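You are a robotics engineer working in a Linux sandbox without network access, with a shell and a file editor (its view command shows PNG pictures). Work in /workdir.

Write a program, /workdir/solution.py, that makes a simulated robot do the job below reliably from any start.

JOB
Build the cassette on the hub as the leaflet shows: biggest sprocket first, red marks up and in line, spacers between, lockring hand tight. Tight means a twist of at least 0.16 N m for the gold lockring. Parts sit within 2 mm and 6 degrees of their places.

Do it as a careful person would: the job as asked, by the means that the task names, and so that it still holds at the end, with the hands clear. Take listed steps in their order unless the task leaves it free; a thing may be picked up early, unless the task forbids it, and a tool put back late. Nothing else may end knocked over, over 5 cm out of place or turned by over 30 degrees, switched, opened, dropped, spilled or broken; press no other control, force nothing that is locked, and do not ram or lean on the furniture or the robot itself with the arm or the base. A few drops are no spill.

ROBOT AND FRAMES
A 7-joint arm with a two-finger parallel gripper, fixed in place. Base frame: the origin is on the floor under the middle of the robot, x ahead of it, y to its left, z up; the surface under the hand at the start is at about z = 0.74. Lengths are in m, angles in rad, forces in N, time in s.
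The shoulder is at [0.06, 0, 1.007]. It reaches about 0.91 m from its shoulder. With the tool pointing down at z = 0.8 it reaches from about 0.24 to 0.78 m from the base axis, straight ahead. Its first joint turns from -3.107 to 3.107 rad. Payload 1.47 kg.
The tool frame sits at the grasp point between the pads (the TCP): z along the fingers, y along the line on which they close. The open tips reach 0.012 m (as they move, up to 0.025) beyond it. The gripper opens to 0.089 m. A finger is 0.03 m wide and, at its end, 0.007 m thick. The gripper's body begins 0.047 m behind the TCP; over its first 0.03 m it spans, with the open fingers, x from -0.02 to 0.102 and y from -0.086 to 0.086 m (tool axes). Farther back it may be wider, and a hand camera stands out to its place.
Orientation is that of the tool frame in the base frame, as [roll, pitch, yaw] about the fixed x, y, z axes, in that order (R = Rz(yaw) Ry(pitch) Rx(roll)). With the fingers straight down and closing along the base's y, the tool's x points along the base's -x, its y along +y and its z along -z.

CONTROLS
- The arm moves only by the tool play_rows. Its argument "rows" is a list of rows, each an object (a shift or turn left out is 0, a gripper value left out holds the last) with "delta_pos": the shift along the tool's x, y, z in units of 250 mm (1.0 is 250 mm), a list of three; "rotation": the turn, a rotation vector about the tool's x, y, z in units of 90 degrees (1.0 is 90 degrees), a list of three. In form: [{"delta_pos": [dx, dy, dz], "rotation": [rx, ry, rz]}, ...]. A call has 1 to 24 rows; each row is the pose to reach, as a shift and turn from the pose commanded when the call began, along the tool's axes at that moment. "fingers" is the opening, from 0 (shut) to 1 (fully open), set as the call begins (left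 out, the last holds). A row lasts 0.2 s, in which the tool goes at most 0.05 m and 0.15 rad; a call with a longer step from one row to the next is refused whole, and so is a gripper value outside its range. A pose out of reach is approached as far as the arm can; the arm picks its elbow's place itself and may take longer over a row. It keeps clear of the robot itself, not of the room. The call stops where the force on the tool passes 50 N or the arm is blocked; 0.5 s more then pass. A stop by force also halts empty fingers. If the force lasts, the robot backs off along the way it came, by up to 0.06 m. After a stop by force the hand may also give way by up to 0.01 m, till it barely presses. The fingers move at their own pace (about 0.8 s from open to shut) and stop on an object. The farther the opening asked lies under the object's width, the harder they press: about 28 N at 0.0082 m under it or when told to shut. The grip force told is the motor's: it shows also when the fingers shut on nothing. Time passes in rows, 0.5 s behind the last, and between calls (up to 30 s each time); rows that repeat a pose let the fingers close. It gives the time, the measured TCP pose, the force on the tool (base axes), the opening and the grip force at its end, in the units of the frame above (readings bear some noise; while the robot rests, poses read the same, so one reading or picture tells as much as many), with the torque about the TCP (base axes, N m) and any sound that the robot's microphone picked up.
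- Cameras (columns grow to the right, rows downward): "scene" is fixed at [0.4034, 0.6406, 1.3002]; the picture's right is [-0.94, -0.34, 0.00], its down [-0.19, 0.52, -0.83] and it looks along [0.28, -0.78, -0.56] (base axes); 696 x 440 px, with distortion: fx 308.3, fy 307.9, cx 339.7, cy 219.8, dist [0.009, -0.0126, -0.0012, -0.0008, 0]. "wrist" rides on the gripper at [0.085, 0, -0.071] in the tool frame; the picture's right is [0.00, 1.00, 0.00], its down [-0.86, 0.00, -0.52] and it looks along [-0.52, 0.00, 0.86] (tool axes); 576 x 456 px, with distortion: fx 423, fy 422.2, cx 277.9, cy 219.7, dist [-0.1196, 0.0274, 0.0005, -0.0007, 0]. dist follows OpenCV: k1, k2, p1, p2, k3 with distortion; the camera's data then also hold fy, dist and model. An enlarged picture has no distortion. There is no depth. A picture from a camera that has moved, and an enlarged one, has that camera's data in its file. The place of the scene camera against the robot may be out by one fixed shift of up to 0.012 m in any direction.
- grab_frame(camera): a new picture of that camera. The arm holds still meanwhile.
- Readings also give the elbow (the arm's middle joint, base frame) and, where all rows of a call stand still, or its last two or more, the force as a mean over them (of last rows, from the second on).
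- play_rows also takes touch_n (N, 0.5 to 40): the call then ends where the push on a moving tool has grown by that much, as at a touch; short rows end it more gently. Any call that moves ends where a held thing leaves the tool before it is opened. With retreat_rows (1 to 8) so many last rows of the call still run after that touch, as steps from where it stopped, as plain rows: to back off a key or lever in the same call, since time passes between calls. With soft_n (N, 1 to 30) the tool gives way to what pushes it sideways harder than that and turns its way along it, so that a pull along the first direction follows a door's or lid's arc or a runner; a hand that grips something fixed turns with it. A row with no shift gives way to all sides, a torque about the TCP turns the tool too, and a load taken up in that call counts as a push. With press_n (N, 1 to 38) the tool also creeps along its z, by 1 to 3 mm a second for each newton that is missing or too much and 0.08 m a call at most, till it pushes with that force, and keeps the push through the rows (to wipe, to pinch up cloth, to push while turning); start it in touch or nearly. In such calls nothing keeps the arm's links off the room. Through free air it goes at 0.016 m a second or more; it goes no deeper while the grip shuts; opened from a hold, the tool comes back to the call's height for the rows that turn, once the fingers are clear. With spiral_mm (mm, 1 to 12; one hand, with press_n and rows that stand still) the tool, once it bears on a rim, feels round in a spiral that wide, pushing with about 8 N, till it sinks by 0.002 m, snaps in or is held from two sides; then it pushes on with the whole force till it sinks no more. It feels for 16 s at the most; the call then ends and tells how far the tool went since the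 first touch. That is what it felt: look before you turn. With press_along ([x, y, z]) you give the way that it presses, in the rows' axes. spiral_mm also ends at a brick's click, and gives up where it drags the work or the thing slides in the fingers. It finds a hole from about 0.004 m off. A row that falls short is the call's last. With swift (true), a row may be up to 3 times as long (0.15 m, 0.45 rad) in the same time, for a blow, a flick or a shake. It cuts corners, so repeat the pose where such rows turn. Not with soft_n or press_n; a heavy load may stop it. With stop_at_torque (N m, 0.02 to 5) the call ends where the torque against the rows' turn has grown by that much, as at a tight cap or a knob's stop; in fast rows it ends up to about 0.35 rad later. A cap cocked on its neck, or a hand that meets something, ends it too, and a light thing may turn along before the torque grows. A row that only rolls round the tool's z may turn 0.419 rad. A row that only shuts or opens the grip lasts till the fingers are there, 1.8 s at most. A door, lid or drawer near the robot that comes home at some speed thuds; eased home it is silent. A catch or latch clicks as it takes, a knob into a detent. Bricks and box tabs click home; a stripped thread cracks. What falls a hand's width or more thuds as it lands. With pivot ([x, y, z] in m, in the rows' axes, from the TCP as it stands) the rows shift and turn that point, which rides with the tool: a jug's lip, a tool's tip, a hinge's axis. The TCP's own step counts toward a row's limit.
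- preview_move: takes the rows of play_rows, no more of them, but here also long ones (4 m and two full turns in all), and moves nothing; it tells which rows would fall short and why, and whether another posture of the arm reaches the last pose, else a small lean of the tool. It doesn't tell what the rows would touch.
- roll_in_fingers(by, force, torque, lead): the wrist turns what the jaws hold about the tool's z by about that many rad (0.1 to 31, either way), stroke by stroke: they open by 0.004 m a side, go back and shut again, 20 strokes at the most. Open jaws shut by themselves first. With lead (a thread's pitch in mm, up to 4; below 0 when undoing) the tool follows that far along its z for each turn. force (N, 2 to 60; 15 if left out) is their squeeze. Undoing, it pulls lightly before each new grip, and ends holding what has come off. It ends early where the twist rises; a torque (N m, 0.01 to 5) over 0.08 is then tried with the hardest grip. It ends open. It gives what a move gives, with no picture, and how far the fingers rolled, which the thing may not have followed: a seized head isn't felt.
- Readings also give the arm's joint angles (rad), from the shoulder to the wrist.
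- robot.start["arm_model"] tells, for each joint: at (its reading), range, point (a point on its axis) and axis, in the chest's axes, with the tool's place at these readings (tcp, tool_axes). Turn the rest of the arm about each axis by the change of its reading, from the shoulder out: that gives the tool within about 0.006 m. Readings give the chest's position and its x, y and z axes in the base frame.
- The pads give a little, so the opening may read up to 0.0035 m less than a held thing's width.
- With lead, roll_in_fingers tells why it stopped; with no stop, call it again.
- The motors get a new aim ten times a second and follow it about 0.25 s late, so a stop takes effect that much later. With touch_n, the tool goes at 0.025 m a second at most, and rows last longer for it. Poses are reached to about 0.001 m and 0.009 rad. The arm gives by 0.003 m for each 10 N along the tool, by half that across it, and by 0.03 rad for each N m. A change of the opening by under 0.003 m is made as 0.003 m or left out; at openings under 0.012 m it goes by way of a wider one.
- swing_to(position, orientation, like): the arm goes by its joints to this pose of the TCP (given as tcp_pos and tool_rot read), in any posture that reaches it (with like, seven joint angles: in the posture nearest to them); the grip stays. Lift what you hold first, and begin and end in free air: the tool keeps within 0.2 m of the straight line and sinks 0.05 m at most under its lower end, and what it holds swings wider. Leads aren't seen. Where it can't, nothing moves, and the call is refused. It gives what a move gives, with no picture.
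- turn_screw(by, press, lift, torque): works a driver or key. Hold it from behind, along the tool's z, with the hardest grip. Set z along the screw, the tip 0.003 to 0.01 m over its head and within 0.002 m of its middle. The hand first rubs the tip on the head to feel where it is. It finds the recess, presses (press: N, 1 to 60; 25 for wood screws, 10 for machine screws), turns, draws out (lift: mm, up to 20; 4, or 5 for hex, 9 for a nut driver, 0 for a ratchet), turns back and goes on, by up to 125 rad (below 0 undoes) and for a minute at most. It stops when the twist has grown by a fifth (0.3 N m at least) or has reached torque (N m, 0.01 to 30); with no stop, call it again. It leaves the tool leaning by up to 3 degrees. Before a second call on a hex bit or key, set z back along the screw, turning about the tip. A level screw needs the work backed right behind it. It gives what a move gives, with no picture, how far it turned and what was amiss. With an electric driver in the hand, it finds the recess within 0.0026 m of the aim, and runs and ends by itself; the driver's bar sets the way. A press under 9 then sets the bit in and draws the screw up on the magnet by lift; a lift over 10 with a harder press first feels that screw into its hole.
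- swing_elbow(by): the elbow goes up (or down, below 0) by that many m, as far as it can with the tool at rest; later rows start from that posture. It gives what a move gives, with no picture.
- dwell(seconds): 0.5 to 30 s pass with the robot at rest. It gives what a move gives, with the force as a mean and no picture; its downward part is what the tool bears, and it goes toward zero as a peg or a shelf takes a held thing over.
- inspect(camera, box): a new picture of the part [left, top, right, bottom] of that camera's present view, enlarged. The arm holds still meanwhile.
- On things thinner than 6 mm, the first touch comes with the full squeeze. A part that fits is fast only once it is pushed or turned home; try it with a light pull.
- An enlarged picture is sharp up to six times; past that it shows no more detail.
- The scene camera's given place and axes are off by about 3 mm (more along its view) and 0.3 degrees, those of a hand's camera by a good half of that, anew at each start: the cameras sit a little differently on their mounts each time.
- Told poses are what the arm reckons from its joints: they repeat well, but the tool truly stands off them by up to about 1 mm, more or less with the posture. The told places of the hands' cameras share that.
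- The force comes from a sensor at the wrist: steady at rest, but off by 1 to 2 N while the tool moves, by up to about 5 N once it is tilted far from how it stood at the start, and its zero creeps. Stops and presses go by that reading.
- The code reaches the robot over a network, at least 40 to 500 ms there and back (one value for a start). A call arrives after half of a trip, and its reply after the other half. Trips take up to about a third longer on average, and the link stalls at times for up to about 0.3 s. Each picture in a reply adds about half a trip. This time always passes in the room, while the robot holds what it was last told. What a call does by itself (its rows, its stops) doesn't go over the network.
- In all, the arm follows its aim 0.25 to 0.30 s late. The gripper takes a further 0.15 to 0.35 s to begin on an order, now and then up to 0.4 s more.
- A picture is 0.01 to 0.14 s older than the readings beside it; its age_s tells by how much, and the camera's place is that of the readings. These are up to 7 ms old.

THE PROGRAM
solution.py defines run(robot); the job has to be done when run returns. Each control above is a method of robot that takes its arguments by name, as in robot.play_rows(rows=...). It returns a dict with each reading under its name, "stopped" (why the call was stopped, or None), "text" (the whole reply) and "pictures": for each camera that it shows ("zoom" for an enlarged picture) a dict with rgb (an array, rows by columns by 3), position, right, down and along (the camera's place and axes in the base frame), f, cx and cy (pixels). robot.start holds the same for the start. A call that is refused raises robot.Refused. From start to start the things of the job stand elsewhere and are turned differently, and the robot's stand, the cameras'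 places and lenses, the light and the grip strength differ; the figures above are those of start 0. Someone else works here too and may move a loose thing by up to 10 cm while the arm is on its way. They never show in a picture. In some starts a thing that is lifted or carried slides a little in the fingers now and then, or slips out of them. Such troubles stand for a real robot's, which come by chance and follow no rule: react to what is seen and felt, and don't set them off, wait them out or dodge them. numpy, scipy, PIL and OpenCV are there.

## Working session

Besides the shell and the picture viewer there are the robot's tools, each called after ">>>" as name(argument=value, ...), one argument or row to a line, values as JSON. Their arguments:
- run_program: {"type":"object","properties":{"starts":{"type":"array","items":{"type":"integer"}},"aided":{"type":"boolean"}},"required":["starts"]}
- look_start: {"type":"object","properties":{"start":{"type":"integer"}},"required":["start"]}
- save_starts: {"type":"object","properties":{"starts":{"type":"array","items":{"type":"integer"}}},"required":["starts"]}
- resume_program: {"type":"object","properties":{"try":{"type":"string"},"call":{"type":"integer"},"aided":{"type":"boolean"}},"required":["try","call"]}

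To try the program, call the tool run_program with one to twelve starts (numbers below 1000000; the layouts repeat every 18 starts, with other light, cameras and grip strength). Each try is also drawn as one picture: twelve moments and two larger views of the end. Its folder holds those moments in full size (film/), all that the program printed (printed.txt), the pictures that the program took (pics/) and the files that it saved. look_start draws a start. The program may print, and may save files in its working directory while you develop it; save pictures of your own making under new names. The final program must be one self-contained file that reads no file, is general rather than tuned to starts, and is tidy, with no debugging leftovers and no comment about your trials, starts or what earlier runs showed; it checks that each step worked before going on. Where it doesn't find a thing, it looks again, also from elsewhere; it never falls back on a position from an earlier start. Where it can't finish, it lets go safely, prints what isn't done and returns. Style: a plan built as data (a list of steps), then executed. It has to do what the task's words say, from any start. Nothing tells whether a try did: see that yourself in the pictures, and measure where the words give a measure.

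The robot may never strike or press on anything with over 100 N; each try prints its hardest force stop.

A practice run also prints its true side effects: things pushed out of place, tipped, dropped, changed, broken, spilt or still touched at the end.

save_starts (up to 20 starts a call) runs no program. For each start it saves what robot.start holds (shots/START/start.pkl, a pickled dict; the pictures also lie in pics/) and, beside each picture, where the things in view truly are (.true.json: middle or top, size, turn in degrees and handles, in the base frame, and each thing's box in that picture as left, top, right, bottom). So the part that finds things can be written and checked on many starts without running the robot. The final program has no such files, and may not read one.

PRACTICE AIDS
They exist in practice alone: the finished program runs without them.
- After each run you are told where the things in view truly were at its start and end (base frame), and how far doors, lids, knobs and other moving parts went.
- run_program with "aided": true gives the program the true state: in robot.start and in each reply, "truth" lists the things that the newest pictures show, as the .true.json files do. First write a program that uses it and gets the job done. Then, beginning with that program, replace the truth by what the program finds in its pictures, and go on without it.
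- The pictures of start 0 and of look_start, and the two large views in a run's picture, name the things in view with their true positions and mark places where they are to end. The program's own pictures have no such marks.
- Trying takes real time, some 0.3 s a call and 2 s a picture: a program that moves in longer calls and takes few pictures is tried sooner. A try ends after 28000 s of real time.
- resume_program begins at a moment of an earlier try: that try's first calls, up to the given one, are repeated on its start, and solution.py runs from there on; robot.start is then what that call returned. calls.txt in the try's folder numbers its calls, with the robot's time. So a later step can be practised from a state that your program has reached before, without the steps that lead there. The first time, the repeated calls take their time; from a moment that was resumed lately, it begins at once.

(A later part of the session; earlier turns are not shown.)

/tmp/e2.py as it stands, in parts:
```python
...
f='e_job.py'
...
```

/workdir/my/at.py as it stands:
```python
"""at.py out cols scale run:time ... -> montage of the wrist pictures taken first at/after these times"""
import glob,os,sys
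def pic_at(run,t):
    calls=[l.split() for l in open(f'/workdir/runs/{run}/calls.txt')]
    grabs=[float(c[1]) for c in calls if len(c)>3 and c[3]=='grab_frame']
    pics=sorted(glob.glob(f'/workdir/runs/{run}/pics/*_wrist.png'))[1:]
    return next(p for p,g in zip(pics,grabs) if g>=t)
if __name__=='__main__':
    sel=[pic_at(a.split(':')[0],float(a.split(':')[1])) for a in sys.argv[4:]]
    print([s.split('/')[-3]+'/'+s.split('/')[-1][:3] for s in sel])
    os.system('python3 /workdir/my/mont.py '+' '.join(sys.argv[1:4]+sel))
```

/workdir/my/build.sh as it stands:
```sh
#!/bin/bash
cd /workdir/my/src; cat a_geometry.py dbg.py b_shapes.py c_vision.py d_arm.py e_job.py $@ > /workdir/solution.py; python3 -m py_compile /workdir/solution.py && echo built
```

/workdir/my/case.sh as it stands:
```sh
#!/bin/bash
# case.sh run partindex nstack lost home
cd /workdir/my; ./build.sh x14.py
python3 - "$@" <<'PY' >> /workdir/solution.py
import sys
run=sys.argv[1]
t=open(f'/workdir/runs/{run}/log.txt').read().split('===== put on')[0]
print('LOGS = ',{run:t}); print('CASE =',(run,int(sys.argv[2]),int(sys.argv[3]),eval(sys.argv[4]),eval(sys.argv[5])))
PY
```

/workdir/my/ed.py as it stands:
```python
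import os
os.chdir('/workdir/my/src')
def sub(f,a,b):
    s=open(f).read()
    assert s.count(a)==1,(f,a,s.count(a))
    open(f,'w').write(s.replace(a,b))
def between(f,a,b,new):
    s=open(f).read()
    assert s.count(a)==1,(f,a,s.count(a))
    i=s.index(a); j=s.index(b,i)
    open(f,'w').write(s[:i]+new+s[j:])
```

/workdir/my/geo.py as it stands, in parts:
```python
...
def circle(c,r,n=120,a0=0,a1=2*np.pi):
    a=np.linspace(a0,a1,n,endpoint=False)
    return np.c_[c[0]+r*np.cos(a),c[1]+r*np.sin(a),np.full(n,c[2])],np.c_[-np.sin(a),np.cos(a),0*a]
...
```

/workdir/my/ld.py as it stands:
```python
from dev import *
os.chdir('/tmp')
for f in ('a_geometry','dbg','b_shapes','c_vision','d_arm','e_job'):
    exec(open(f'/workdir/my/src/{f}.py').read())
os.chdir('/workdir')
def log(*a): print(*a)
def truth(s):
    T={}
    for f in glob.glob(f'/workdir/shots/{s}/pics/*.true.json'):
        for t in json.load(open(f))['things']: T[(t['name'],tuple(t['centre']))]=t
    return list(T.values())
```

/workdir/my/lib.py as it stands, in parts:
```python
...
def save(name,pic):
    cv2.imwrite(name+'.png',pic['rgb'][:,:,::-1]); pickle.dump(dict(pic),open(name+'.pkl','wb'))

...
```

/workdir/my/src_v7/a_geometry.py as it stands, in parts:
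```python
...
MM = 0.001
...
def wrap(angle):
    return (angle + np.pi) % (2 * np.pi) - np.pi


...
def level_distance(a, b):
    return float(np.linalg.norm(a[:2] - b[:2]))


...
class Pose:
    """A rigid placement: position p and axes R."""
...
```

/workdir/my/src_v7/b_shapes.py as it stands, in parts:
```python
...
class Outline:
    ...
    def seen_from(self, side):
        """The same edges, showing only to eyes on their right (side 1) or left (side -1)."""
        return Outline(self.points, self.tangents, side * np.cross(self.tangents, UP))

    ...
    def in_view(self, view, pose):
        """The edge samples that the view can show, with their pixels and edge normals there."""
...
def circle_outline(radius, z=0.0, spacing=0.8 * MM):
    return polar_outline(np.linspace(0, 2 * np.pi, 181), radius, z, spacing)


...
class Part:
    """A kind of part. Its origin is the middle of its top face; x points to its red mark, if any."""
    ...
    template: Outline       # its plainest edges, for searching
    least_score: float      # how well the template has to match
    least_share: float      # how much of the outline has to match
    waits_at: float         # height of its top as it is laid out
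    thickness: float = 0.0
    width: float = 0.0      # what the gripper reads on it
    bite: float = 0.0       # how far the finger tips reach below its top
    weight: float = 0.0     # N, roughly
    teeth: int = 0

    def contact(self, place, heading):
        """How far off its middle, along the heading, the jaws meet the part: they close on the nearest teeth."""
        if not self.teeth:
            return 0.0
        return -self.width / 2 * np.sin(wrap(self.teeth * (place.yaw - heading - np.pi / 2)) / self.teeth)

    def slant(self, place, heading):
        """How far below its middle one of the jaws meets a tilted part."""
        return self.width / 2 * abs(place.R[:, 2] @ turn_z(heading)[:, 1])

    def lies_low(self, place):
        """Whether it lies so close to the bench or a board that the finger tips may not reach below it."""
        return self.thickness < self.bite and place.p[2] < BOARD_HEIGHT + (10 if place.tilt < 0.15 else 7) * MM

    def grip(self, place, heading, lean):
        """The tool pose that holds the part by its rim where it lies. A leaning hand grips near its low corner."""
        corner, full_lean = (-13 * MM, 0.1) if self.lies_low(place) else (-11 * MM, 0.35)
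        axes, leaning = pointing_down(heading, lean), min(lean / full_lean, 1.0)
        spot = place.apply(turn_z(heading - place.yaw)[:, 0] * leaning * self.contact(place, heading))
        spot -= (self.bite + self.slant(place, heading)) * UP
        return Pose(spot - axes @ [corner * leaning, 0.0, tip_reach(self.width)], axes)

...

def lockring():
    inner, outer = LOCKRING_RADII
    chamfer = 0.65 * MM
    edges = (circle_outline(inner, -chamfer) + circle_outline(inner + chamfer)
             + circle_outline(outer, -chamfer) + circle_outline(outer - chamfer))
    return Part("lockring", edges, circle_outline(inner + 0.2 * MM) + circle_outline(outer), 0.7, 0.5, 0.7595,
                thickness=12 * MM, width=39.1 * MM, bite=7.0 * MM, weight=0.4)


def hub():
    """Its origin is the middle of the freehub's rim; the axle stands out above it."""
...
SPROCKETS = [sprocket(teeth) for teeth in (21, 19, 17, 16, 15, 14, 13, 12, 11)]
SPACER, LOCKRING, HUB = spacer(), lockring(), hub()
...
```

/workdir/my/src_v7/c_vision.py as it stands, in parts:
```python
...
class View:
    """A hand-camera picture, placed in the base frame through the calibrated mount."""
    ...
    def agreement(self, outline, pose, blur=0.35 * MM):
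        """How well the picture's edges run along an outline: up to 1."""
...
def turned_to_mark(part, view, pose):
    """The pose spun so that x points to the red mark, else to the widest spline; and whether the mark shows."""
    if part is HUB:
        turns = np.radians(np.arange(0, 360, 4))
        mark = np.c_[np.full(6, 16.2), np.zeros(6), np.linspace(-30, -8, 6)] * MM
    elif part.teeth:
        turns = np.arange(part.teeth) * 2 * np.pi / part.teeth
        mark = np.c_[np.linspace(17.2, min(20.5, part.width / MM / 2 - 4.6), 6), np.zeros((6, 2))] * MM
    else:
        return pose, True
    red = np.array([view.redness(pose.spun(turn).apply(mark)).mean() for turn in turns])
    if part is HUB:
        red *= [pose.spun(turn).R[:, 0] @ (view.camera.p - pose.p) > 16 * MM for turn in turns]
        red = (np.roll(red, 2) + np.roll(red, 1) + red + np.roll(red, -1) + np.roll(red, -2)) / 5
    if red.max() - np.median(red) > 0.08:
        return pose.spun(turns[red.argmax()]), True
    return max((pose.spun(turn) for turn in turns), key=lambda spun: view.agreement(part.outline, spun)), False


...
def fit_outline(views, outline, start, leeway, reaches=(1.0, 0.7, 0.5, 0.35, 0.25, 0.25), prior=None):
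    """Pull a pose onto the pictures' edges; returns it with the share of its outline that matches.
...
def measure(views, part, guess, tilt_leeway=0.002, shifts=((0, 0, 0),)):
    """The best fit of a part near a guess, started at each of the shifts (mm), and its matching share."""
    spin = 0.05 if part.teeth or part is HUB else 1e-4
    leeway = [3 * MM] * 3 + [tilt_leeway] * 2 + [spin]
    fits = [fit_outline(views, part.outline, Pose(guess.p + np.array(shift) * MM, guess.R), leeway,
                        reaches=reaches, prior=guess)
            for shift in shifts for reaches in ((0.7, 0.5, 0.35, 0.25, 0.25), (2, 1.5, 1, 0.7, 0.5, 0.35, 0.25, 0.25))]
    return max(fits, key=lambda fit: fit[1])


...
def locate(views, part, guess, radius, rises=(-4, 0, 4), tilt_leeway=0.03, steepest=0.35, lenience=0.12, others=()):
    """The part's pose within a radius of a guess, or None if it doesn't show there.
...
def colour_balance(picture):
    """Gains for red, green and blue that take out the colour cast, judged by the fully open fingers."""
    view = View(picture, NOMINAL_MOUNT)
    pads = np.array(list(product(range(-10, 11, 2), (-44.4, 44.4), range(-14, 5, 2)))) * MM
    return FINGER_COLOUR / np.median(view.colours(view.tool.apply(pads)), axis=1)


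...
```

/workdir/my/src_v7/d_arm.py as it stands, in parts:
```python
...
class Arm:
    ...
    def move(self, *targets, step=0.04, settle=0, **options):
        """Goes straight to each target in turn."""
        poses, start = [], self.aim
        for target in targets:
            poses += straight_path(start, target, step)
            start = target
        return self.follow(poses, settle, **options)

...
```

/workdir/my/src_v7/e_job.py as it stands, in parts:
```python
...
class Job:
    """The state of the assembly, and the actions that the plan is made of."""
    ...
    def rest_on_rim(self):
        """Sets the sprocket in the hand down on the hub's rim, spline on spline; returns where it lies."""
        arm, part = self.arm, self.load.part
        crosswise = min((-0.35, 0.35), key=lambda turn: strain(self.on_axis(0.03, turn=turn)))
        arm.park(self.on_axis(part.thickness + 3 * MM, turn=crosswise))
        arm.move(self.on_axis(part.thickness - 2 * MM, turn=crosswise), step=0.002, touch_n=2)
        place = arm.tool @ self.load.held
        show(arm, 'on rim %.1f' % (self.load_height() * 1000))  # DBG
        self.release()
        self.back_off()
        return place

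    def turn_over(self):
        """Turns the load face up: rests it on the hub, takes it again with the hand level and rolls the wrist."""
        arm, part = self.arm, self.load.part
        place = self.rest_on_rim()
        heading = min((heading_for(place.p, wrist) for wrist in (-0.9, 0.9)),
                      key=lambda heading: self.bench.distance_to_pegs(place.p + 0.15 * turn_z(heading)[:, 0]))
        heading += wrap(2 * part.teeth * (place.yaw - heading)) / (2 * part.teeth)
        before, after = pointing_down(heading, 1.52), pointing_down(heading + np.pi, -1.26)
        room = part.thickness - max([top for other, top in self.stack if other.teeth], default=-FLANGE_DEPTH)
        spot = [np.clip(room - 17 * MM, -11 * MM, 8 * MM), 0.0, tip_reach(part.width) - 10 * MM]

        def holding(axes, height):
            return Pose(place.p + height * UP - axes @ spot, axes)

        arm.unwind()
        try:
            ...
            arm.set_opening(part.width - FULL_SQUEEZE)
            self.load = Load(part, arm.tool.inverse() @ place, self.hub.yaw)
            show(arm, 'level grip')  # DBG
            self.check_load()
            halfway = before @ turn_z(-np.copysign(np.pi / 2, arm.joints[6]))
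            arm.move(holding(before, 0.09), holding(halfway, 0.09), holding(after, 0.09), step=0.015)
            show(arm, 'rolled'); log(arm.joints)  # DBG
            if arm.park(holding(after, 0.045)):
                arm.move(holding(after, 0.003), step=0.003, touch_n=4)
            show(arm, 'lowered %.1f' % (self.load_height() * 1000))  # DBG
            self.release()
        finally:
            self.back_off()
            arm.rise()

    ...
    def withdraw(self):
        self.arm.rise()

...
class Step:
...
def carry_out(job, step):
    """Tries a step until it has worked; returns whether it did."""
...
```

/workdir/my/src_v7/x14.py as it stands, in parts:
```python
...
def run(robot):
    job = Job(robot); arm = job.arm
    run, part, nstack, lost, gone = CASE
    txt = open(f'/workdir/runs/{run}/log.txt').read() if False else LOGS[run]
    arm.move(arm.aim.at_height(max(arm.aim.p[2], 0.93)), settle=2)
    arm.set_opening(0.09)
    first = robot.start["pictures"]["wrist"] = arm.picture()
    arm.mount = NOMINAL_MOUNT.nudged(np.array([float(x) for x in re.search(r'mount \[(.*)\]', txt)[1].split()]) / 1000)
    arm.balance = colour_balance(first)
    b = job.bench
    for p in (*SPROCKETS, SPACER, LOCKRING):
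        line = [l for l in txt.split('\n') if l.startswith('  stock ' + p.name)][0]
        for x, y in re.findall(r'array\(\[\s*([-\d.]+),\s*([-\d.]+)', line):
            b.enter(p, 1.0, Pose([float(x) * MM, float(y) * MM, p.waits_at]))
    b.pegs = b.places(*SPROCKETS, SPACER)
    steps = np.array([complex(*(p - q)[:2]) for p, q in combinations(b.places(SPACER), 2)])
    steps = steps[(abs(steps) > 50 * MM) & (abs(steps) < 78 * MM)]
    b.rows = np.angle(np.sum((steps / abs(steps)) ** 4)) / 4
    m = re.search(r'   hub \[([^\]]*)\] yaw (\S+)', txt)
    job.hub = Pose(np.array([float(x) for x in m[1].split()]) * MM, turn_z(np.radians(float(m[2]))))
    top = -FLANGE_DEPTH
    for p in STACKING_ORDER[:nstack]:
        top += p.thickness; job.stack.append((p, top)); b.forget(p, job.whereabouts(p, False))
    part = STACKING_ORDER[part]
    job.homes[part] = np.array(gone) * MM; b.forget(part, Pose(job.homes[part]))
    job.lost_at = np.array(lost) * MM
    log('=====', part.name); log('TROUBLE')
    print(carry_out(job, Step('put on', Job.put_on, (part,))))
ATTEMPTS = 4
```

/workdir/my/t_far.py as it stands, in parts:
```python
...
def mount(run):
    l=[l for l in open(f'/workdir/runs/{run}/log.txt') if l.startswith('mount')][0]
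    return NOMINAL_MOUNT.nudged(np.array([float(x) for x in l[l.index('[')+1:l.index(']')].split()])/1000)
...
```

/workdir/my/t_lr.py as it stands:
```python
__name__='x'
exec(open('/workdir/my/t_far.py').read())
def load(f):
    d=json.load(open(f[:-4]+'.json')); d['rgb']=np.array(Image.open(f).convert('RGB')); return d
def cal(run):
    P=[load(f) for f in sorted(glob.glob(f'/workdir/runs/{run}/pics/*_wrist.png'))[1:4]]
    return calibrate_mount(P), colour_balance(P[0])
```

View /workdir/runs/076_start6011/pics/441_zoom.png

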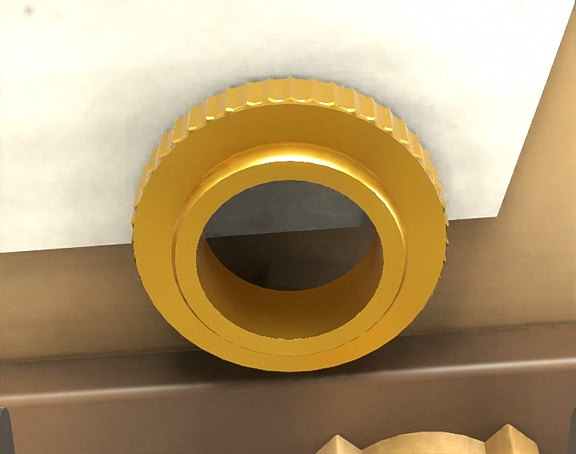

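```bash
cd /workdir/my && cat t_far.py | head -20; cat > t_up.py <<'E'
exec(open('/workdir/my/t_lr.py').read())
run='076_start6011'
m,b=cal(run)
V={n:View(load(glob.glob(f'/workdir/runs/{run}/pics/{n}_*.png')[0]),m,b) for n in (393,403,405,410,419,421,426,434,436,441,449,451,458,465,467,471,478,479,481,487,501)}
def draw(v,o,pose,name):
    im=np.ascontiguousarray(v.rgb.copy()); im=cv2.resize(im,None,fx=2,fy=2)
    for p in o.in_view(v,pose)[1]: cv2.circle(im,(int(p[0]*2+1),int(p[1]*2+1)),1,(0,0,255),-1)
    Image.fromarray(im).save(name)
E
cat > t_up2.py <<'E'
exec(open('/workdir/my/t_up.py').read())
G={410:[655.83,103.66,751.3],426:[656,103.6,751.3],441:[657.2,105.5,751.3],449:[690.8,283.6,897.5],458:[666,325.2,867]}
for n,g in G.items():
    v=V[n]; res={}
    for name,r in (('bore',11.7),('outer',19.7)):
        best=max((fit_outline([v],circle_outline(r*MM),Pose(np.array(g)*MM+np.array([dx,dy,dz])*MM),[5*MM]*3+[1e-3]*3,reaches=(2,1.5,1,.7,.5,.35,.25,.25)) for dx in(-2,0,2) for dy in (-2,0,2) for dz in (-3,0,3,6)),key=lambda f:f[1])
        res[name]=best[0]; print(n,name,best[0].p*1000,round(best[1],2))
    P=res['bore']
    rs=np.arange(11,21,.2)
    print(' top ',[(round(r,1),round(a,2)) for r in rs for a in [v.agreement(circle_outline(r*MM),P,0.1*MM)] if a>0.45])
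    for r in (14.6,15,19.4,20):
        print(' r',r,[(round(z,1),round(a,2)) for z in np.arange(0,14,.5) for a in [v.agreement(circle_outline(r*MM,-z*MM).seen_from(1),P,0.1*MM)] if a>0.45])
        print('   far',[(round(z,1),round(a,2)) for z in np.arange(0,14,.5) for a in [v.agreement(circle_outline(r*MM,-z*MM).seen_from(-1),P,0.1*MM)] if a>0.45])
E
python3 t_up2.py 2>&1 | sed 's/np.float64//g'
```

```text
exec(open('/workdir/my/ld.py').read())
import time, sys
sys.path.insert(0,'/workdir/my')
from at import pic_at
from PIL import Image
def pic(run,t):
    f=pic_at(run,t); d=json.load(open(f[:-4]+'.json')); d['rgb']=np.array(Image.open(f).convert('RGB')); return d
def mount(run):
    l=[l for l in open(f'/workdir/runs/{run}/log.txt') if l.startswith('mount')][0]
    return NOMINAL_MOUNT.nudged(np.array([float(x) for x in l[l.index('[')+1:l.index(']')].split()])/1000)
if __name__=='__main__':
    run='038_start107'
    views=[View(pic(run,t),mount(run)) for t in (518,520)]
    import cProfile,pstats
    pr=cProfile.Profile(); pr.enable()
    for c,rises,steep in (([.654,.314,.748],range(-40,57,6),0.9),([.54,.33,.748],range(-40,57,8),0.9),([.54,.33,.748],range(-12,31,6),0.1)):
        t=time.process_time(); print(locate(views,SPROCKETS[6],Pose(c),0.07,rises,steepest=steep,lenience=0.08), time.process_time()-t)
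    pr.disable(); pstats.Stats(pr).sort_stats('tottime').print_stats(6)
410 bore [656.28 103.24 755.68] 1.0
410 outer [656.95 102.69 753.09] 0.95
 top  [((11.4), 0.58), ((11.6), 0.93), ((11.8), 0.94), ((12.0), 0.58), ((14.2), 0.67), ((14.4), 0.52), ((14.6), 0.49), ((14.8), 0.51)]
 r 14.6 [((0.0), 0.6), ((0.5), 0.78), ((1.0), 0.75), ((1.5), 0.7), ((2.0), 0.66), ((2.5), 0.62)]
   far []
 r 15 [((0.0), 0.72), ((0.5), 0.64), ((1.0), 0.59), ((1.5), 0.5), ((3.5), 0.47)]
   far []
 r 19.4 [((5.0), 0.69), ((5.5), 0.67), ((6.5), 0.45), ((12.5), 0.58), ((13.0), 0.64), ((13.5), 0.63)]
   far [((2.5), 0.62), ((3.0), 0.84), ((3.5), 0.72)]
 r 20 [((3.5), 0.76), ((4.0), 0.65), ((11.0), 0.68), ((11.5), 0.7), ((12.0), 0.69), ((12.5), 0.67), ((13.0), 0.6), ((13.5), 0.46)]
   far [((3.5), 0.64), ((4.0), 0.9), ((4.5), 0.85)]
426 bore [656.77 103.44 755.54] 1.0
426 outer [657.55 103.48 753.26] 0.92
 top  [((11.4), 0.61), ((11.6), 0.91), ((11.8), 0.93), ((12.0), 0.66), ((14.2), 0.74), ((14.4), 0.63), ((14.6), 0.58), ((14.8), 0.6)]
 r 14.6 [((0.0), 0.61), ((0.5), 0.65), ((1.0), 0.63), ((1.5), 0.66), ((2.0), 0.7), ((2.5), 0.68), ((3.0), 0.58), ((4.0), 0.47), ((4.5), 0.56), ((5.0), 0.52)]
   far [((0.0), 0.56), ((1.0), 0.55)]
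 r 15 [((0.0), 0.66), ((0.5), 0.71), ((1.0), 0.72), ((1.5), 0.66), ((2.0), 0.56), ((2.5), 0.52), ((3.0), 0.57), ((3.5), 0.57)]
   far [((0.5), 0.53), ((1.0), 0.49), ((1.5), 0.57)]
 r 19.4 [((5.0), 0.56), ((5.5), 0.7), ((6.0), 0.69), ((6.5), 0.46), ((13.0), 0.48), ((13.5), 0.54)]
   far [((2.0), 0.51), ((2.5), 0.76), ((3.0), 0.81), ((3.5), 0.63)]
 r 20 [((2.5), 0.49), ((3.0), 0.73), ((3.5), 0.82), ((4.0), 0.72), ((4.5), 0.47), ((11.0), 0.59), ((11.5), 0.62), ((12.0), 0.62), ((12.5), 0.62), ((13.0), 0.62), ((13.5), 0.57)]
   far [((3.5), 0.72), ((4.0), 0.89), ((4.5), 0.87), ((5.0), 0.59)]
441 bore [657.63 104.99 755.33] 1.0
441 outer [658.15 104.38 752.72] 0.95
 top  [((11.4), 0.61), ((11.6), 0.93), ((11.8), 0.93), ((12.0), 0.59), ((14.2), 0.71), ((14.4), 0.52), ((14.6), 0.58), ((14.8), 0.56)]
 r 14.6 [((0.0), 0.66), ((0.5), 0.84), ((1.0), 0.81), ((1.5), 0.76), ((2.0), 0.75), ((2.5), 0.66), ((3.0), 0.5), ((4.5), 0.55)]
   far [((0.0), 0.52)]
 r 15 [((0.0), 0.74), ((0.5), 0.68), ((1.0), 0.64), ((1.5), 0.57), ((2.0), 0.45), ((3.5), 0.53)]
   far [((1.0), 0.48), ((1.5), 0.47)]
 r 19.4 [((5.0), 0.73), ((5.5), 0.73), ((6.0), 0.53), ((6.5), 0.47), ((7.0), 0.45), ((12.5), 0.56), ((13.0), 0.62), ((13.5), 0.64)]
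   far [((2.5), 0.66), ((3.0), 0.85), ((3.5), 0.73)]
 r 20 [((3.0), 0.53), ((3.5), 0.83), ((4.0), 0.73), ((10.5), 0.45), ((11.0), 0.67), ((11.5), 0.7), ((12.0), 0.68), ((12.5), 0.69), ((13.0), 0.61), ((13.5), 0.46)]
   far [((3.5), 0.7), ((4.0), 0.9), ((4.5), 0.88)]
449 bore [690.51 284.65 903.47] 1.0
449 outer [690.12 285.37 900.41] 0.82
 top  [((11.6), 0.91), ((11.8), 0.94), ((12.0), 0.53), ((14.2), 0.51), ((14.4), 0.51)]
 r 14.6 [((2.0), 0.52), ((4.0), 0.67), ((4.5), 0.59)]
   far []
 r 15 [((1.5), 0.49), ((3.5), 0.7)]
   far [((3.0), 0.5)]
 r 19.4 [((5.0), 0.52), ((5.5), 0.73), ((6.0), 0.5), ((12.0), 0.75)]
   far [((3.5), 0.78)]
 r 20 [((3.5), 0.5), ((4.0), 0.48), ((4.5), 0.53), ((5.0), 0.47), ((10.5), 0.45), ((11.0), 0.79)]
   far [((4.0), 0.72)]
458 bore [666.59 324.2  871.22] 1.0
458 outer [666.35 324.51 868.31] 0.9
 top  [((11.4), 0.62), ((11.6), 0.94), ((11.8), 0.95), ((12.0), 0.64), ((14.2), 0.68), ((14.4), 0.64), ((14.6), 0.54), ((14.8), 0.63)]
 r 14.6 [((2.0), 0.5), ((2.5), 0.51), ((3.0), 0.45), ((4.5), 0.5), ((5.0), 0.61), ((5.5), 0.64), ((6.0), 0.53)]
   far [((0.0), 0.7), ((0.5), 0.61), ((1.0), 0.79), ((1.5), 0.51)]
 r 15 [((0.0), 0.53), ((0.5), 0.55), ((1.0), 0.51), ((2.5), 0.57), ((3.0), 0.67), ((3.5), 0.65), ((4.0), 0.5)]
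   far [((0.5), 0.75), ((1.0), 0.72), ((1.5), 0.7), ((2.0), 0.72)]
 r 19.4 [((6.0), 0.59), ((6.5), 0.67), ((7.0), 0.65), ((7.5), 0.57), ((8.0), 0.48), ((9.5), 0.46)]
   far [((2.0), 0.48), ((2.5), 0.76), ((3.0), 0.79), ((3.5), 0.65)]
 r 20 [((1.5), 0.54), ((2.0), 0.66), ((2.5), 0.71), ((3.0), 0.71), ((3.5), 0.59), ((12.0), 0.49), ((12.5), 0.48)]
   far [((3.5), 0.63), ((4.0), 0.83), ((4.5), 0.83), ((5.0), 0.71)]
```

```bash
cd /workdir && my/sm.sh $(cd runs; ls -d 076_* 065_* 064_* 063_* 2>/dev/null | while read d; do [ -f $d/log.txt ] && echo $d; done) | grep "^11T" | cut -c1-150
```

```text
11T: w-54/-84 L0 wt0.50 d-0.0,0.0 g-0.1 > -0.2 HUB0.51 S-0.80/0.82
11T: w30/5 L16 wt0.30 TILT4 d0.0,-0.2 g4.8 > 1.8 HUB0.56 S0.51/0.70
11T: w15/-11 L16 wt0.30 d0.0,-0.0 g-0.0 > -0.2 S0.39/0.83
11T: w-59/-88 L0 wt0.20 d-0.1,-0.0 g-0.1 > -0.0 S-0.26/0.85
11T: w22/-7 L22 wt0.60 d0.0,-0.0 g0.6 > 0.4 S0.14/0.86
11T: w23/-6 L22 wt0.30 d0.0,-0.0 g0.6 > 0.3 S-0.31/0.86
11T: w30/5 L16 wt-0.10 d0.0,-0.1 g1.8 > 1.4 S-0.36/0.86
11T: w15/-11 L16 wt0.10 d0.0,-0.1 g1.7 > 1.7 S-0.63/0.83
11T: w-59/-88 L0 wt0.20 d-0.2,-0.1 g-0.1 > -0.4 S-0.35/0.87
11T: w22/-6 L22 wt0.30 d0.1,-0.2 g0.5 > 0.5 S-0.34/0.89
11T: w23/-6 L22 wt-0.20 d0.1,-0.2 g1.6 > 1.2 S-0.42/0.89
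11T: w-63/-91 L0 wt0.20 d-0.3,-0.1 g-0.1 > -0.3 S-0.34/0.95
11T: w15/-11 L16 wt0.30 d-0.0,0.1 g0.9 > 0.5 S-0.44/0.86
11T: w-69/-96 L0 wt0.50 d0.2,-0.1 g0.0 > 0.2 S-0.23/0.88
11T: w-55/-85 L0 wt-0.30 d0.0,0.0 g-0.1 > -0.3 S-0.38/0.92
11T: w-59/-88 L0 wt-0.20 d0.2,0.1 g-0.1 > -0.0 S-0.30/0.91
11T: w22/-6 L22 wt-0.10 d-0.1,0.1 g1.4 > 0.8 S-0.35/0.90
11T: w-59/-88 L0 wt0.30 d-0.1,-0.0 g-0.1 > -0.3 S-0.27/0.93
11T: w-55/-82 L0 wt0.50 d-0.0,-0.0 g-0.1 > 0.1 S-0.20/0.93
11T: w23/-7 L22 wt0.40 d-0.1,0.1 g0.8 > 0.3 S-0.36/0.91
11T: w8/-21 L10 wt0.00 d-0.3,0.3 g1.7 > 1.8 S1.91/0.66 lies [0.87 1.93 1.05] !the 11-tooth sprocket isn't seated on the hub! TILT3 w-37/-37 L10 wt0.00
11T: w-59/-87 L0 wt0.10 d-0.2,-0.1 g-0.1 > -0.2 S-0.26/0.93
11T: w-54/-82 L0 wt0.20 d-0.0,-0.0 g-0.1 > -0.2 S-0.31/0.95
```

```bash
cd /workdir/my && python3 - <<'E'
from ed import *
sub('b_shapes.py','''    teeth: int = 0

    def contact''','''    teeth: int = 0
    upturned: Outline = None    # its edges as it lies upside down, if they are others

    def contact''')
sub('b_shapes.py','''        corner, full_lean = (-13 * MM, 0.1) if self.lies_low(place) else (-11 * MM, 0.35)
''','''        corner = (-13 if self.lies_low(place) else -11) * MM
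        full_lean = 0.1 if self.lies_low(place) or self is SPROCKETS[-1] else 0.35
''')
sub('b_shapes.py','''    return Part("lockring", edges, circle_outline(inner + 0.2 * MM) + circle_outline(outer), 0.7, 0.5, 0.7595,
                thickness=12 * MM, width=39.1 * MM, bite=7.0 * MM, weight=0.4)''','''    upturned = (circle_outline(inner, 4 * MM) + circle_outline(14.25 * MM, 4 * MM) + circle_outline(outer)
                + circle_outline(outer, chamfer - 8 * MM).seen_from(1))
    return Part("lockring", edges, circle_outline(inner + 0.2 * MM) + circle_outline(outer), 0.7, 0.5, 0.7595,
                thickness=8 * MM, width=39.1 * MM, bite=7.0 * MM, weight=0.4, upturned=upturned)''')
sub('b_shapes.py','''def lockring():
''','''def lockring():
    """A knurled ring with a threaded collar under it. Either way up, the top of the knurled ring counts as its top."""
''')
sub('c_vision.py','''    fits = [fit_outline(views, part.outline, Pose(guess.p + np.array(shift) * MM, guess.R), leeway,
                        reaches=reaches, prior=guess)
            for shift in shifts for reaches in ((0.7, 0.5, 0.35, 0.25, 0.25), (2, 1.5, 1, 0.7, 0.5, 0.35, 0.25, 0.25))]
''','''    narrow, wide = (0.7, 0.5, 0.35, 0.25, 0.25), (2, 1.5, 1, 0.7, 0.5, 0.35, 0.25, 0.25)
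    fits = [fit_outline(views, outline, Pose(guess.p + np.array(shift) * MM, guess.R), leeway, reaches, prior=guess)
            for outline, shift, reaches in product(filter(None, (part.outline, part.upturned)), shifts, (narrow, wide))]
''')
sub('c_vision.py','''    else:
        return pose, True
    red =''','''    else:
        return pose, not part.upturned or view.agreement(part.outline, pose) > view.agreement(part.upturned, pose)
    red =''')
sub('c_vision.py','''else to the widest spline; and whether the mark shows."""''','''else to the widest spline; and whether it lies face up."""''')
sub('c_vision.py','''    if part.teeth:
        highest = np.clip(-1 * MM, seat + 1.3 * MM, seat + 4.5 * MM)
    else:
        highest = 0.3 * MM if part is SPACER else seat + 2 * MM
    in_line = not part.teeth or abs(wrap(place.yaw - hub.yaw)) < np.radians(5)
    centred = level_distance(place.p, hub.p) < (1 if part is SPROCKETS[-1] else 2) * MM
    return in_line and centred and seat - 8 * MM < place.p[2] - hub.p[2] < highest
''','''    height = place.p[2] - hub.p[2]
    centred = level_distance(place.p, hub.p) < (1 if part is SPROCKETS[-1] else 2) * MM
    if part is LOCKRING:
        return centred and place.tilt < 0.08 and seat - 3.5 * MM < height < seat + 2 * MM
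    highest = np.clip(-1 * MM, seat + 1.3 * MM, seat + 4.5 * MM) if part.teeth else 0.3 * MM
    in_line = not part.teeth or abs(wrap(place.yaw - hub.yaw)) < np.radians(5)
    return in_line and centred and seat - 8 * MM < height < highest
''')
sub('e_job.py','''        heading += wrap(2 * part.teeth * (place.yaw - heading)) / (2 * part.teeth)
''','''        if part.teeth:
            heading += wrap(2 * part.teeth * (place.yaw - heading)) / (2 * part.teeth)
''')
sub('e_job.py','''                arm.move(holding(after, 0.003), step=0.003, touch_n=4)
''','''                arm.move(holding(after, max(3 * MM, 18.5 * MM - spot[0] - room)), step=0.003, touch_n=4)
''')
sub('e_job.py','''"""Sets the sprocket in the hand down on the hub's rim, spline on spline; returns where it lies."""''','''"""Sets the load down on the hub's rim, a sprocket spline on spline; returns where it lies."""''')
E
./build.sh; cat ld.py; cat > t_up3.py <<'E'
exec(open('/workdir/my/t_up.py').read())
for ns,g,rad,rises,st in (((403,405),[614.5,120.2,748],70,range(-12,31,6),.1),((419,421),[659,100,748],70,range(-40,57,6),.9),((434,436),[656,103,748],70,range(-40,57,6),.9),
   ((410,),[659.3,99.7,750],12,(-4,0,4),.1),((426,),[656.4,103.7,752],12,(-4,0,4),.1),((441,),[657,105,752],12,(-4,0,4),.1),((449,),[691,283.5,899.7],15,(-3,0,3,6),.35),((451,),[666.4,324,886],15,(-3,0,3,6),.35),
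   ((458,),[665.7,326.3,873.8],12,(-4,0,4),.35),((465,467),[665.7,326.3,859],30,range(-24,17,4),.9),((501,),[665.7,326.3,873.8],6,(-6,-3,0,3),.1),((393,),[657,172,759.5],25,(-4,0,4),.35)):
    t=time.time(); p=locate([V[n] for n in ns],LOCKRING,Pose(np.array(g)*MM),rad*MM,rises,steepest=st)
    v=V[ns[0]]
    print(ns, None if p is None else (round(v.agreement(LOCKRING.outline,p),2),round(v.agreement(LOCKRING.upturned,p),2)), round(time.time()-t,1))
E
python3 t_up3.py; cat log.txt 2>/dev/null | cut -c1-150 | tail -14
```

```text
built
from dev import *
os.chdir('/tmp')
for f in ('a_geometry','dbg','b_shapes','c_vision','d_arm','e_job'):
    exec(open(f'/workdir/my/src/{f}.py').read())
os.chdir('/workdir')
def log(*a): print(*a)
def truth(s):
    T={}
    for f in glob.glob(f'/workdir/shots/{s}/pics/*.true.json'):
        for t in json.load(open(f))['things']: T[(t['name'],tuple(t['centre']))]=t
    return list(T.values())
   locate lockring [655.94 103.55 750.76] yaw 0.0 tilt [ 0.21 -0.08] share 0.80 True shift [ 41.44 -16.65   2.76] level 0.00
(403, 405) (0.9, 0.84) 2.0
   locate lockring [656.36 103.39 750.6 ] yaw 0.0 tilt [ 0.15 -0.56] share 0.77 True shift [-2.64  3.39  2.6 ] level 0.00
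(419, 421) (0.94, 0.84) 1.9
   locate lockring [657.   105.19 750.93] yaw 0.0 tilt [ 0.42 -0.86] share 0.78 True shift [1.   2.19 2.93] level 0.00
(434, 436) (0.94, 0.86) 2.0
   locate lockring [656.1  103.39 751.31] yaw -0.0 tilt [-0.01 -0.14] share 0.91 False shift [-3.2   3.69  1.31] level 0.00
(410,) (0.74, 0.85) 0.9
   locate lockring [656.68 103.44 751.35] yaw -0.0 tilt [-0.01 -0.23] share 0.89 False shift [ 0.28 -0.26 -0.65] level 0.00
(426,) (0.65, 0.84) 1.0
   locate lockring [657.49 105.17 750.94] yaw 0.0 tilt [ 0.02 -0.08] share 0.92 False shift [ 0.49  0.17 -1.06] level 0.00
(441,) (0.7, 0.84) 1.2
   locate lockring [690.87 284.05 898.81] yaw 0.0 tilt [-0.43  0.4 ] share 0.80 False shift [-0.13  0.55 -0.89] level 0.00
(449,) (0.55, 0.77) 1.4
   locate lockring [666.64 323.83 885.78] yaw -0.0 tilt [0.05 0.22] share 0.78 False shift [ 0.24 -0.17 -0.22] level 0.00
(451,) (0.52, 0.76) 1.6
   locate lockring [666.45 324.44 867.8 ] yaw 0.0 tilt [ 0.7  -0.62] share 0.80 False shift [ 0.75 -1.86 -6.  ] level 0.00
(458,) (0.62, 0.81) 1.0
   locate lockring [666.68 324.27 866.44] yaw -0.0 tilt [-0.01 -0.06] share 0.85 True shift [ 0.98 -2.03  7.44] level 0.00
(465, 467) (0.78, 0.72) 1.8
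   locate lockring [667.45 324.96 866.77] yaw -0.0 tilt [0.21 0.07] share 0.84 False shift [ 1.75 -1.34 -7.03] level 0.00
(501,) (0.53, 0.67) 1.0
   locate lockring [657.05 173.47 761.78] yaw 0.0 tilt [ 0.13 -0.04] share 0.88 True shift [0.05 1.47 2.28] level 0.00
(393,) (0.87, 0.53) 0.9
```

```bash
cd /workdir/my && python3 - <<'E'
from ed import *
sub('c_vision.py','''    else:
        return pose, not part.upturned or view.agreement(part.outline, pose) > view.agreement(part.upturned, pose)
''','''    elif part.upturned:
        return pose, view.agreement(part.outline, pose, 0.15 * MM) > view.agreement(part.upturned, pose, 0.15 * MM)
    else:
        return pose, True
''')
E
cat > t_up4.py <<'E'
exec(open('/workdir/my/t_lr.py').read())
import re
log=lambda *a:None
for s in sys.argv[1:]:
    run='076_start'+s
    m=mount(run); b=colour_balance(load(sorted(glob.glob(f'/workdir/runs/{run}/pics/*_wrist.png'))[1]))
    L=open(f'/workdir/runs/{run}/log.txt').read().split('===== put on the lockring')[1]
    poses=[np.array([float(x) for x in g.split()])*MM for g in re.findall(r'locate lockring \[([^\]]*)\]',L)]
    Z=sorted(glob.glob(f'/workdir/runs/{run}/pics/*_zoom.png'))[-len(poses)-1:]
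    Z=[Z[0]]+Z[2:]
    out=[]
    for f,p in list(zip(Z,poses))[:6]+list(zip(Z,poses))[-1:]:
        v=View(load(f),m,b)
        sh=[max(fit_outline([v],o,Pose(p+np.array(d)*MM),[3*MM]*3+[.03,.03,1e-4],(2,1.5,1,.7,.5,.35,.25,.25))[1] for d in [(0,0,0),(0,0,-4),(0,0,-2)]) for o in (LOCKRING.outline,LOCKRING.upturned)]
        q=measure([v],LOCKRING,Pose(p),0.03)[0]
        out.append('%.2f/%.2f(%.2f/%.2f)'%(*sh,v.agreement(LOCKRING.outline,q,.15*MM),v.agreement(LOCKRING.upturned,q,.15*MM)))
    print(s,*out)
E
python3 t_up4.py 6000 6001 6002 6003 6004 & python3 t_up4.py 6005 6006 6007 6008 6009 6010; wait; sed -i 's/outline,p)/outline,p,.15*MM)/; s/upturned,p)/upturned,p,.15*MM)/' t_up3.py; python3 t_up3.py | grep -v locate
```

```text
6000 0.84/0.50(0.85/0.40) 0.86/0.45(0.81/0.20) 0.85/0.47(0.77/0.19) 0.99/0.36(0.89/0.35) 0.96/0.54(0.86/0.26) 0.92/0.49(0.85/0.22) 0.93/0.50(0.86/0.22)
6001 0.83/0.47(0.86/0.43) 0.86/0.44(0.79/0.30) 0.85/0.45(0.77/0.30) 0.90/0.41(0.87/0.40) 0.95/0.42(0.88/0.37) 0.94/0.44(0.85/0.35) 0.92/0.43(0.82/0.34)
6002 0.84/0.52(0.87/0.38) 0.81/0.51(0.74/0.21) 0.80/0.52(0.73/0.23) 0.93/0.40(0.87/0.37) 0.92/0.52(0.82/0.25) 0.93/0.51(0.85/0.22) 0.94/0.52(0.85/0.22)
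6003 0.84/0.53(0.87/0.39) 0.85/0.52(0.76/0.22) 0.84/0.49(0.73/0.22) 0.98/0.44(0.86/0.35) 0.91/0.58(0.80/0.25) 0.94/0.57(0.87/0.22) 0.93/0.55(0.87/0.23)
6004 0.84/0.55(0.84/0.39) 0.85/0.51(0.75/0.19) 0.84/0.51(0.71/0.20) 0.96/0.45(0.90/0.36) 0.92/0.59(0.84/0.25) 0.92/0.52(0.84/0.22) 0.95/0.52(0.84/0.23)
6005 0.93/0.45(0.86/0.41) 0.92/0.55(0.77/0.23) 0.92/0.54(0.76/0.26) 0.97/0.48(0.86/0.36) 0.97/0.51(0.86/0.35) 0.95/0.55(0.85/0.32) 0.95/0.50(0.85/0.37)
6006 0.87/0.52(0.83/0.36) 0.86/0.46(0.81/0.22) 0.87/0.49(0.78/0.20) 0.98/0.38(0.89/0.34) 0.95/0.53(0.83/0.23) 0.94/0.54(0.85/0.22) 0.94/0.50(0.86/0.21)
6007 0.88/0.54(0.85/0.34) 0.85/0.49(0.77/0.16) 0.85/0.49(0.73/0.15) 0.95/0.39(0.77/0.32) 0.93/0.55(0.81/0.24) 0.94/0.50(0.85/0.20) 0.93/0.51(0.85/0.21)
6008 0.91/0.49(0.87/0.46) 0.90/0.50(0.77/0.23) 0.90/0.50(0.77/0.25) 0.95/0.41(0.86/0.39) 0.98/0.43(0.90/0.36) 0.95/0.45(0.85/0.33) 0.97/0.44(0.87/0.38)
6009 0.82/0.44(0.85/0.40) 0.87/0.49(0.77/0.25) 0.85/0.47(0.75/0.25) 0.95/0.38(0.87/0.40) 0.94/0.53(0.89/0.38) 0.92/0.53(0.85/0.31) 0.91/0.52(0.85/0.33)
6010 0.83/0.50(0.86/0.38) 0.85/0.47(0.78/0.21) 0.85/0.48(0.75/0.19) 0.98/0.41(0.88/0.33) 0.95/0.55(0.86/0.26) 0.94/0.54(0.85/0.22) 0.93/0.52(0.87/0.23)
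(403, 405) (0.9, 0.84) 2.3
(419, 421) (0.94, 0.84) 1.7
(434, 436) (0.94, 0.86) 1.9
(410,) (0.29, 0.79) 0.8
(426,) (0.27, 0.81) 0.9
(441,) (0.3, 0.81) 0.8
(449,) (0.29, 0.75) 1.3
(451,) (0.29, 0.74) 1.3
(458,) (0.31, 0.74) 1.1
(465, 467) (0.78, 0.72) 1.8
(501,) (0.29, 0.68) 1.1
(393,) (0.87, 0.4) 0.9
```

```bash
cd /workdir/my && grep -n " 60[3-9]\.[0-9] s" ../runs/076_start6011/calls.txt; python3 - <<'E'
from ed import *
sub('x14.py','''(part,))))
''','''(part,))))
    if part is LOCKRING and len(job.stack) == 18: log('===== screw'); print(carry_out(job, Step('screw', Job.tighten))); job.withdraw()
''')
E
./case.sh 076_start6011 17 17 "[672,220,895]" "[657.02,173.5,761.75]"
```

```text
352:352 604.4 s play_rows
353:353 605.8 s play_rows
354:354 607.9 s play_rows
355:355 609.6 s play_rows
built
```

>>> resume_program(
  try="076_start6011",
  call=353,
)

```text
start 6011: the program ran to its end; ended at 972 s after 143 calls; force stops 0; side effects: none; picture: runs/077_start6011/film.png
truly, at the start (base frame, m): twenty-one tooth sprocket middle [0.272, 0.419, 0.777], turned -62.0 degrees; blue spacer middle [0.477, 0.173, 0.771], turned -45.0 degrees; nineteen tooth sprocket middle [0.35, 0.336, 0.777], turned -59.0 degrees; blue spacer middle [0.522, 0.128, 0.771], turned -45.0 degrees; seventeen tooth sprocket middle [0.421, 0.263, 0.777], turned -23.0 degrees; blue spacer middle [0.568, 0.083, 0.771], turned -45.0 degrees; sixteen tooth sprocket middle [0.35, 0.5, 0.777], turned -74.0 degrees; blue spacer middle [0.522, 0.219, 0.771], turned -45.0 degrees; fifteen tooth sprocket middle [0.414, 0.422, 0.777], turned -38.0 degrees; blue spacer middle [0.567, 0.173, 0.771], turned -45.0 degrees; fourteen tooth sprocket middle [0.481, 0.346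, 0.777], turned -29.0 degrees; blue spacer middle [0.613, 0.128, 0.771], turned -45.0 degrees; thirteen tooth sprocket middle [0.422, 0.561, 0.777], turned -67.0 degrees; blue spacer middle [0.567, 0.264, 0.771], turned -45.0 degrees; twelve tooth sprocket middle [0.484, 0.487, 0.777], turned -76.0 degrees; blue spacer middle [0.612, 0.219, 0.771], turned -45.0 degrees
truly, at the end (base frame, m): twenty-one tooth sprocket middle [0.666, 0.327, 0.825], turned -45.0 degrees; nineteen tooth sprocket middle [0.666, 0.327, 0.829], turned -45.0 degrees; blue spacer middle [0.667, 0.326, 0.852], turned -60.0 degrees; seventeen tooth sprocket middle [0.666, 0.327, 0.833], turned -45.0 degrees; blue spacer middle [0.667, 0.326, 0.856], turned -60.0 degrees; sixteen tooth sprocket middle [0.666, 0.327, 0.837], turned -44.0 degrees; fifteen tooth sprocket middle [0.666, 0.327, 0.842], turned -45.0 degrees; fourteen tooth sprocket middle [0.666, 0.327, 0.846], turned -45.0 degrees; thirteen tooth sprocket middle [0.666, 0.327, 0.85], turned -45.0 degrees; twelve tooth sprocket middle [0.666, 0.327, 0.854], turned -45.0 degrees; eleven tooth sprocket middle [0.666, 0.327, 0.858], turned -45.0 degrees; gold lockring middle [0.667, 0.327, 0.862], turned 14.0 degrees; spacer board middle [0.567, 0.174, 0.757], turned -45.0 degrees; sprocket board middle [0.415, 0.415, 0.76], turned -45.0 degrees; white parts box lid flap middle [0.699, 0.124, 0.741], turned to -0.0 degrees (shut 90.0, open 0.0); white parts box lid middle [0.759, 0.064, 0.742], turned to 0.0 degrees (shut 90.0, open 0.0)
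truly, parts that move: white parts box lid flap turns from 90 (shut) to 0 (open) degrees: -0 at the start, -0 to -0 on the way, -0 at the end; white parts box lid turns from 90 (shut) to 0 (open) degrees: 0 at the start, 0 to 0 on the way, 0 at the end
Trying to put on: the lockring lay face down
True
True
```

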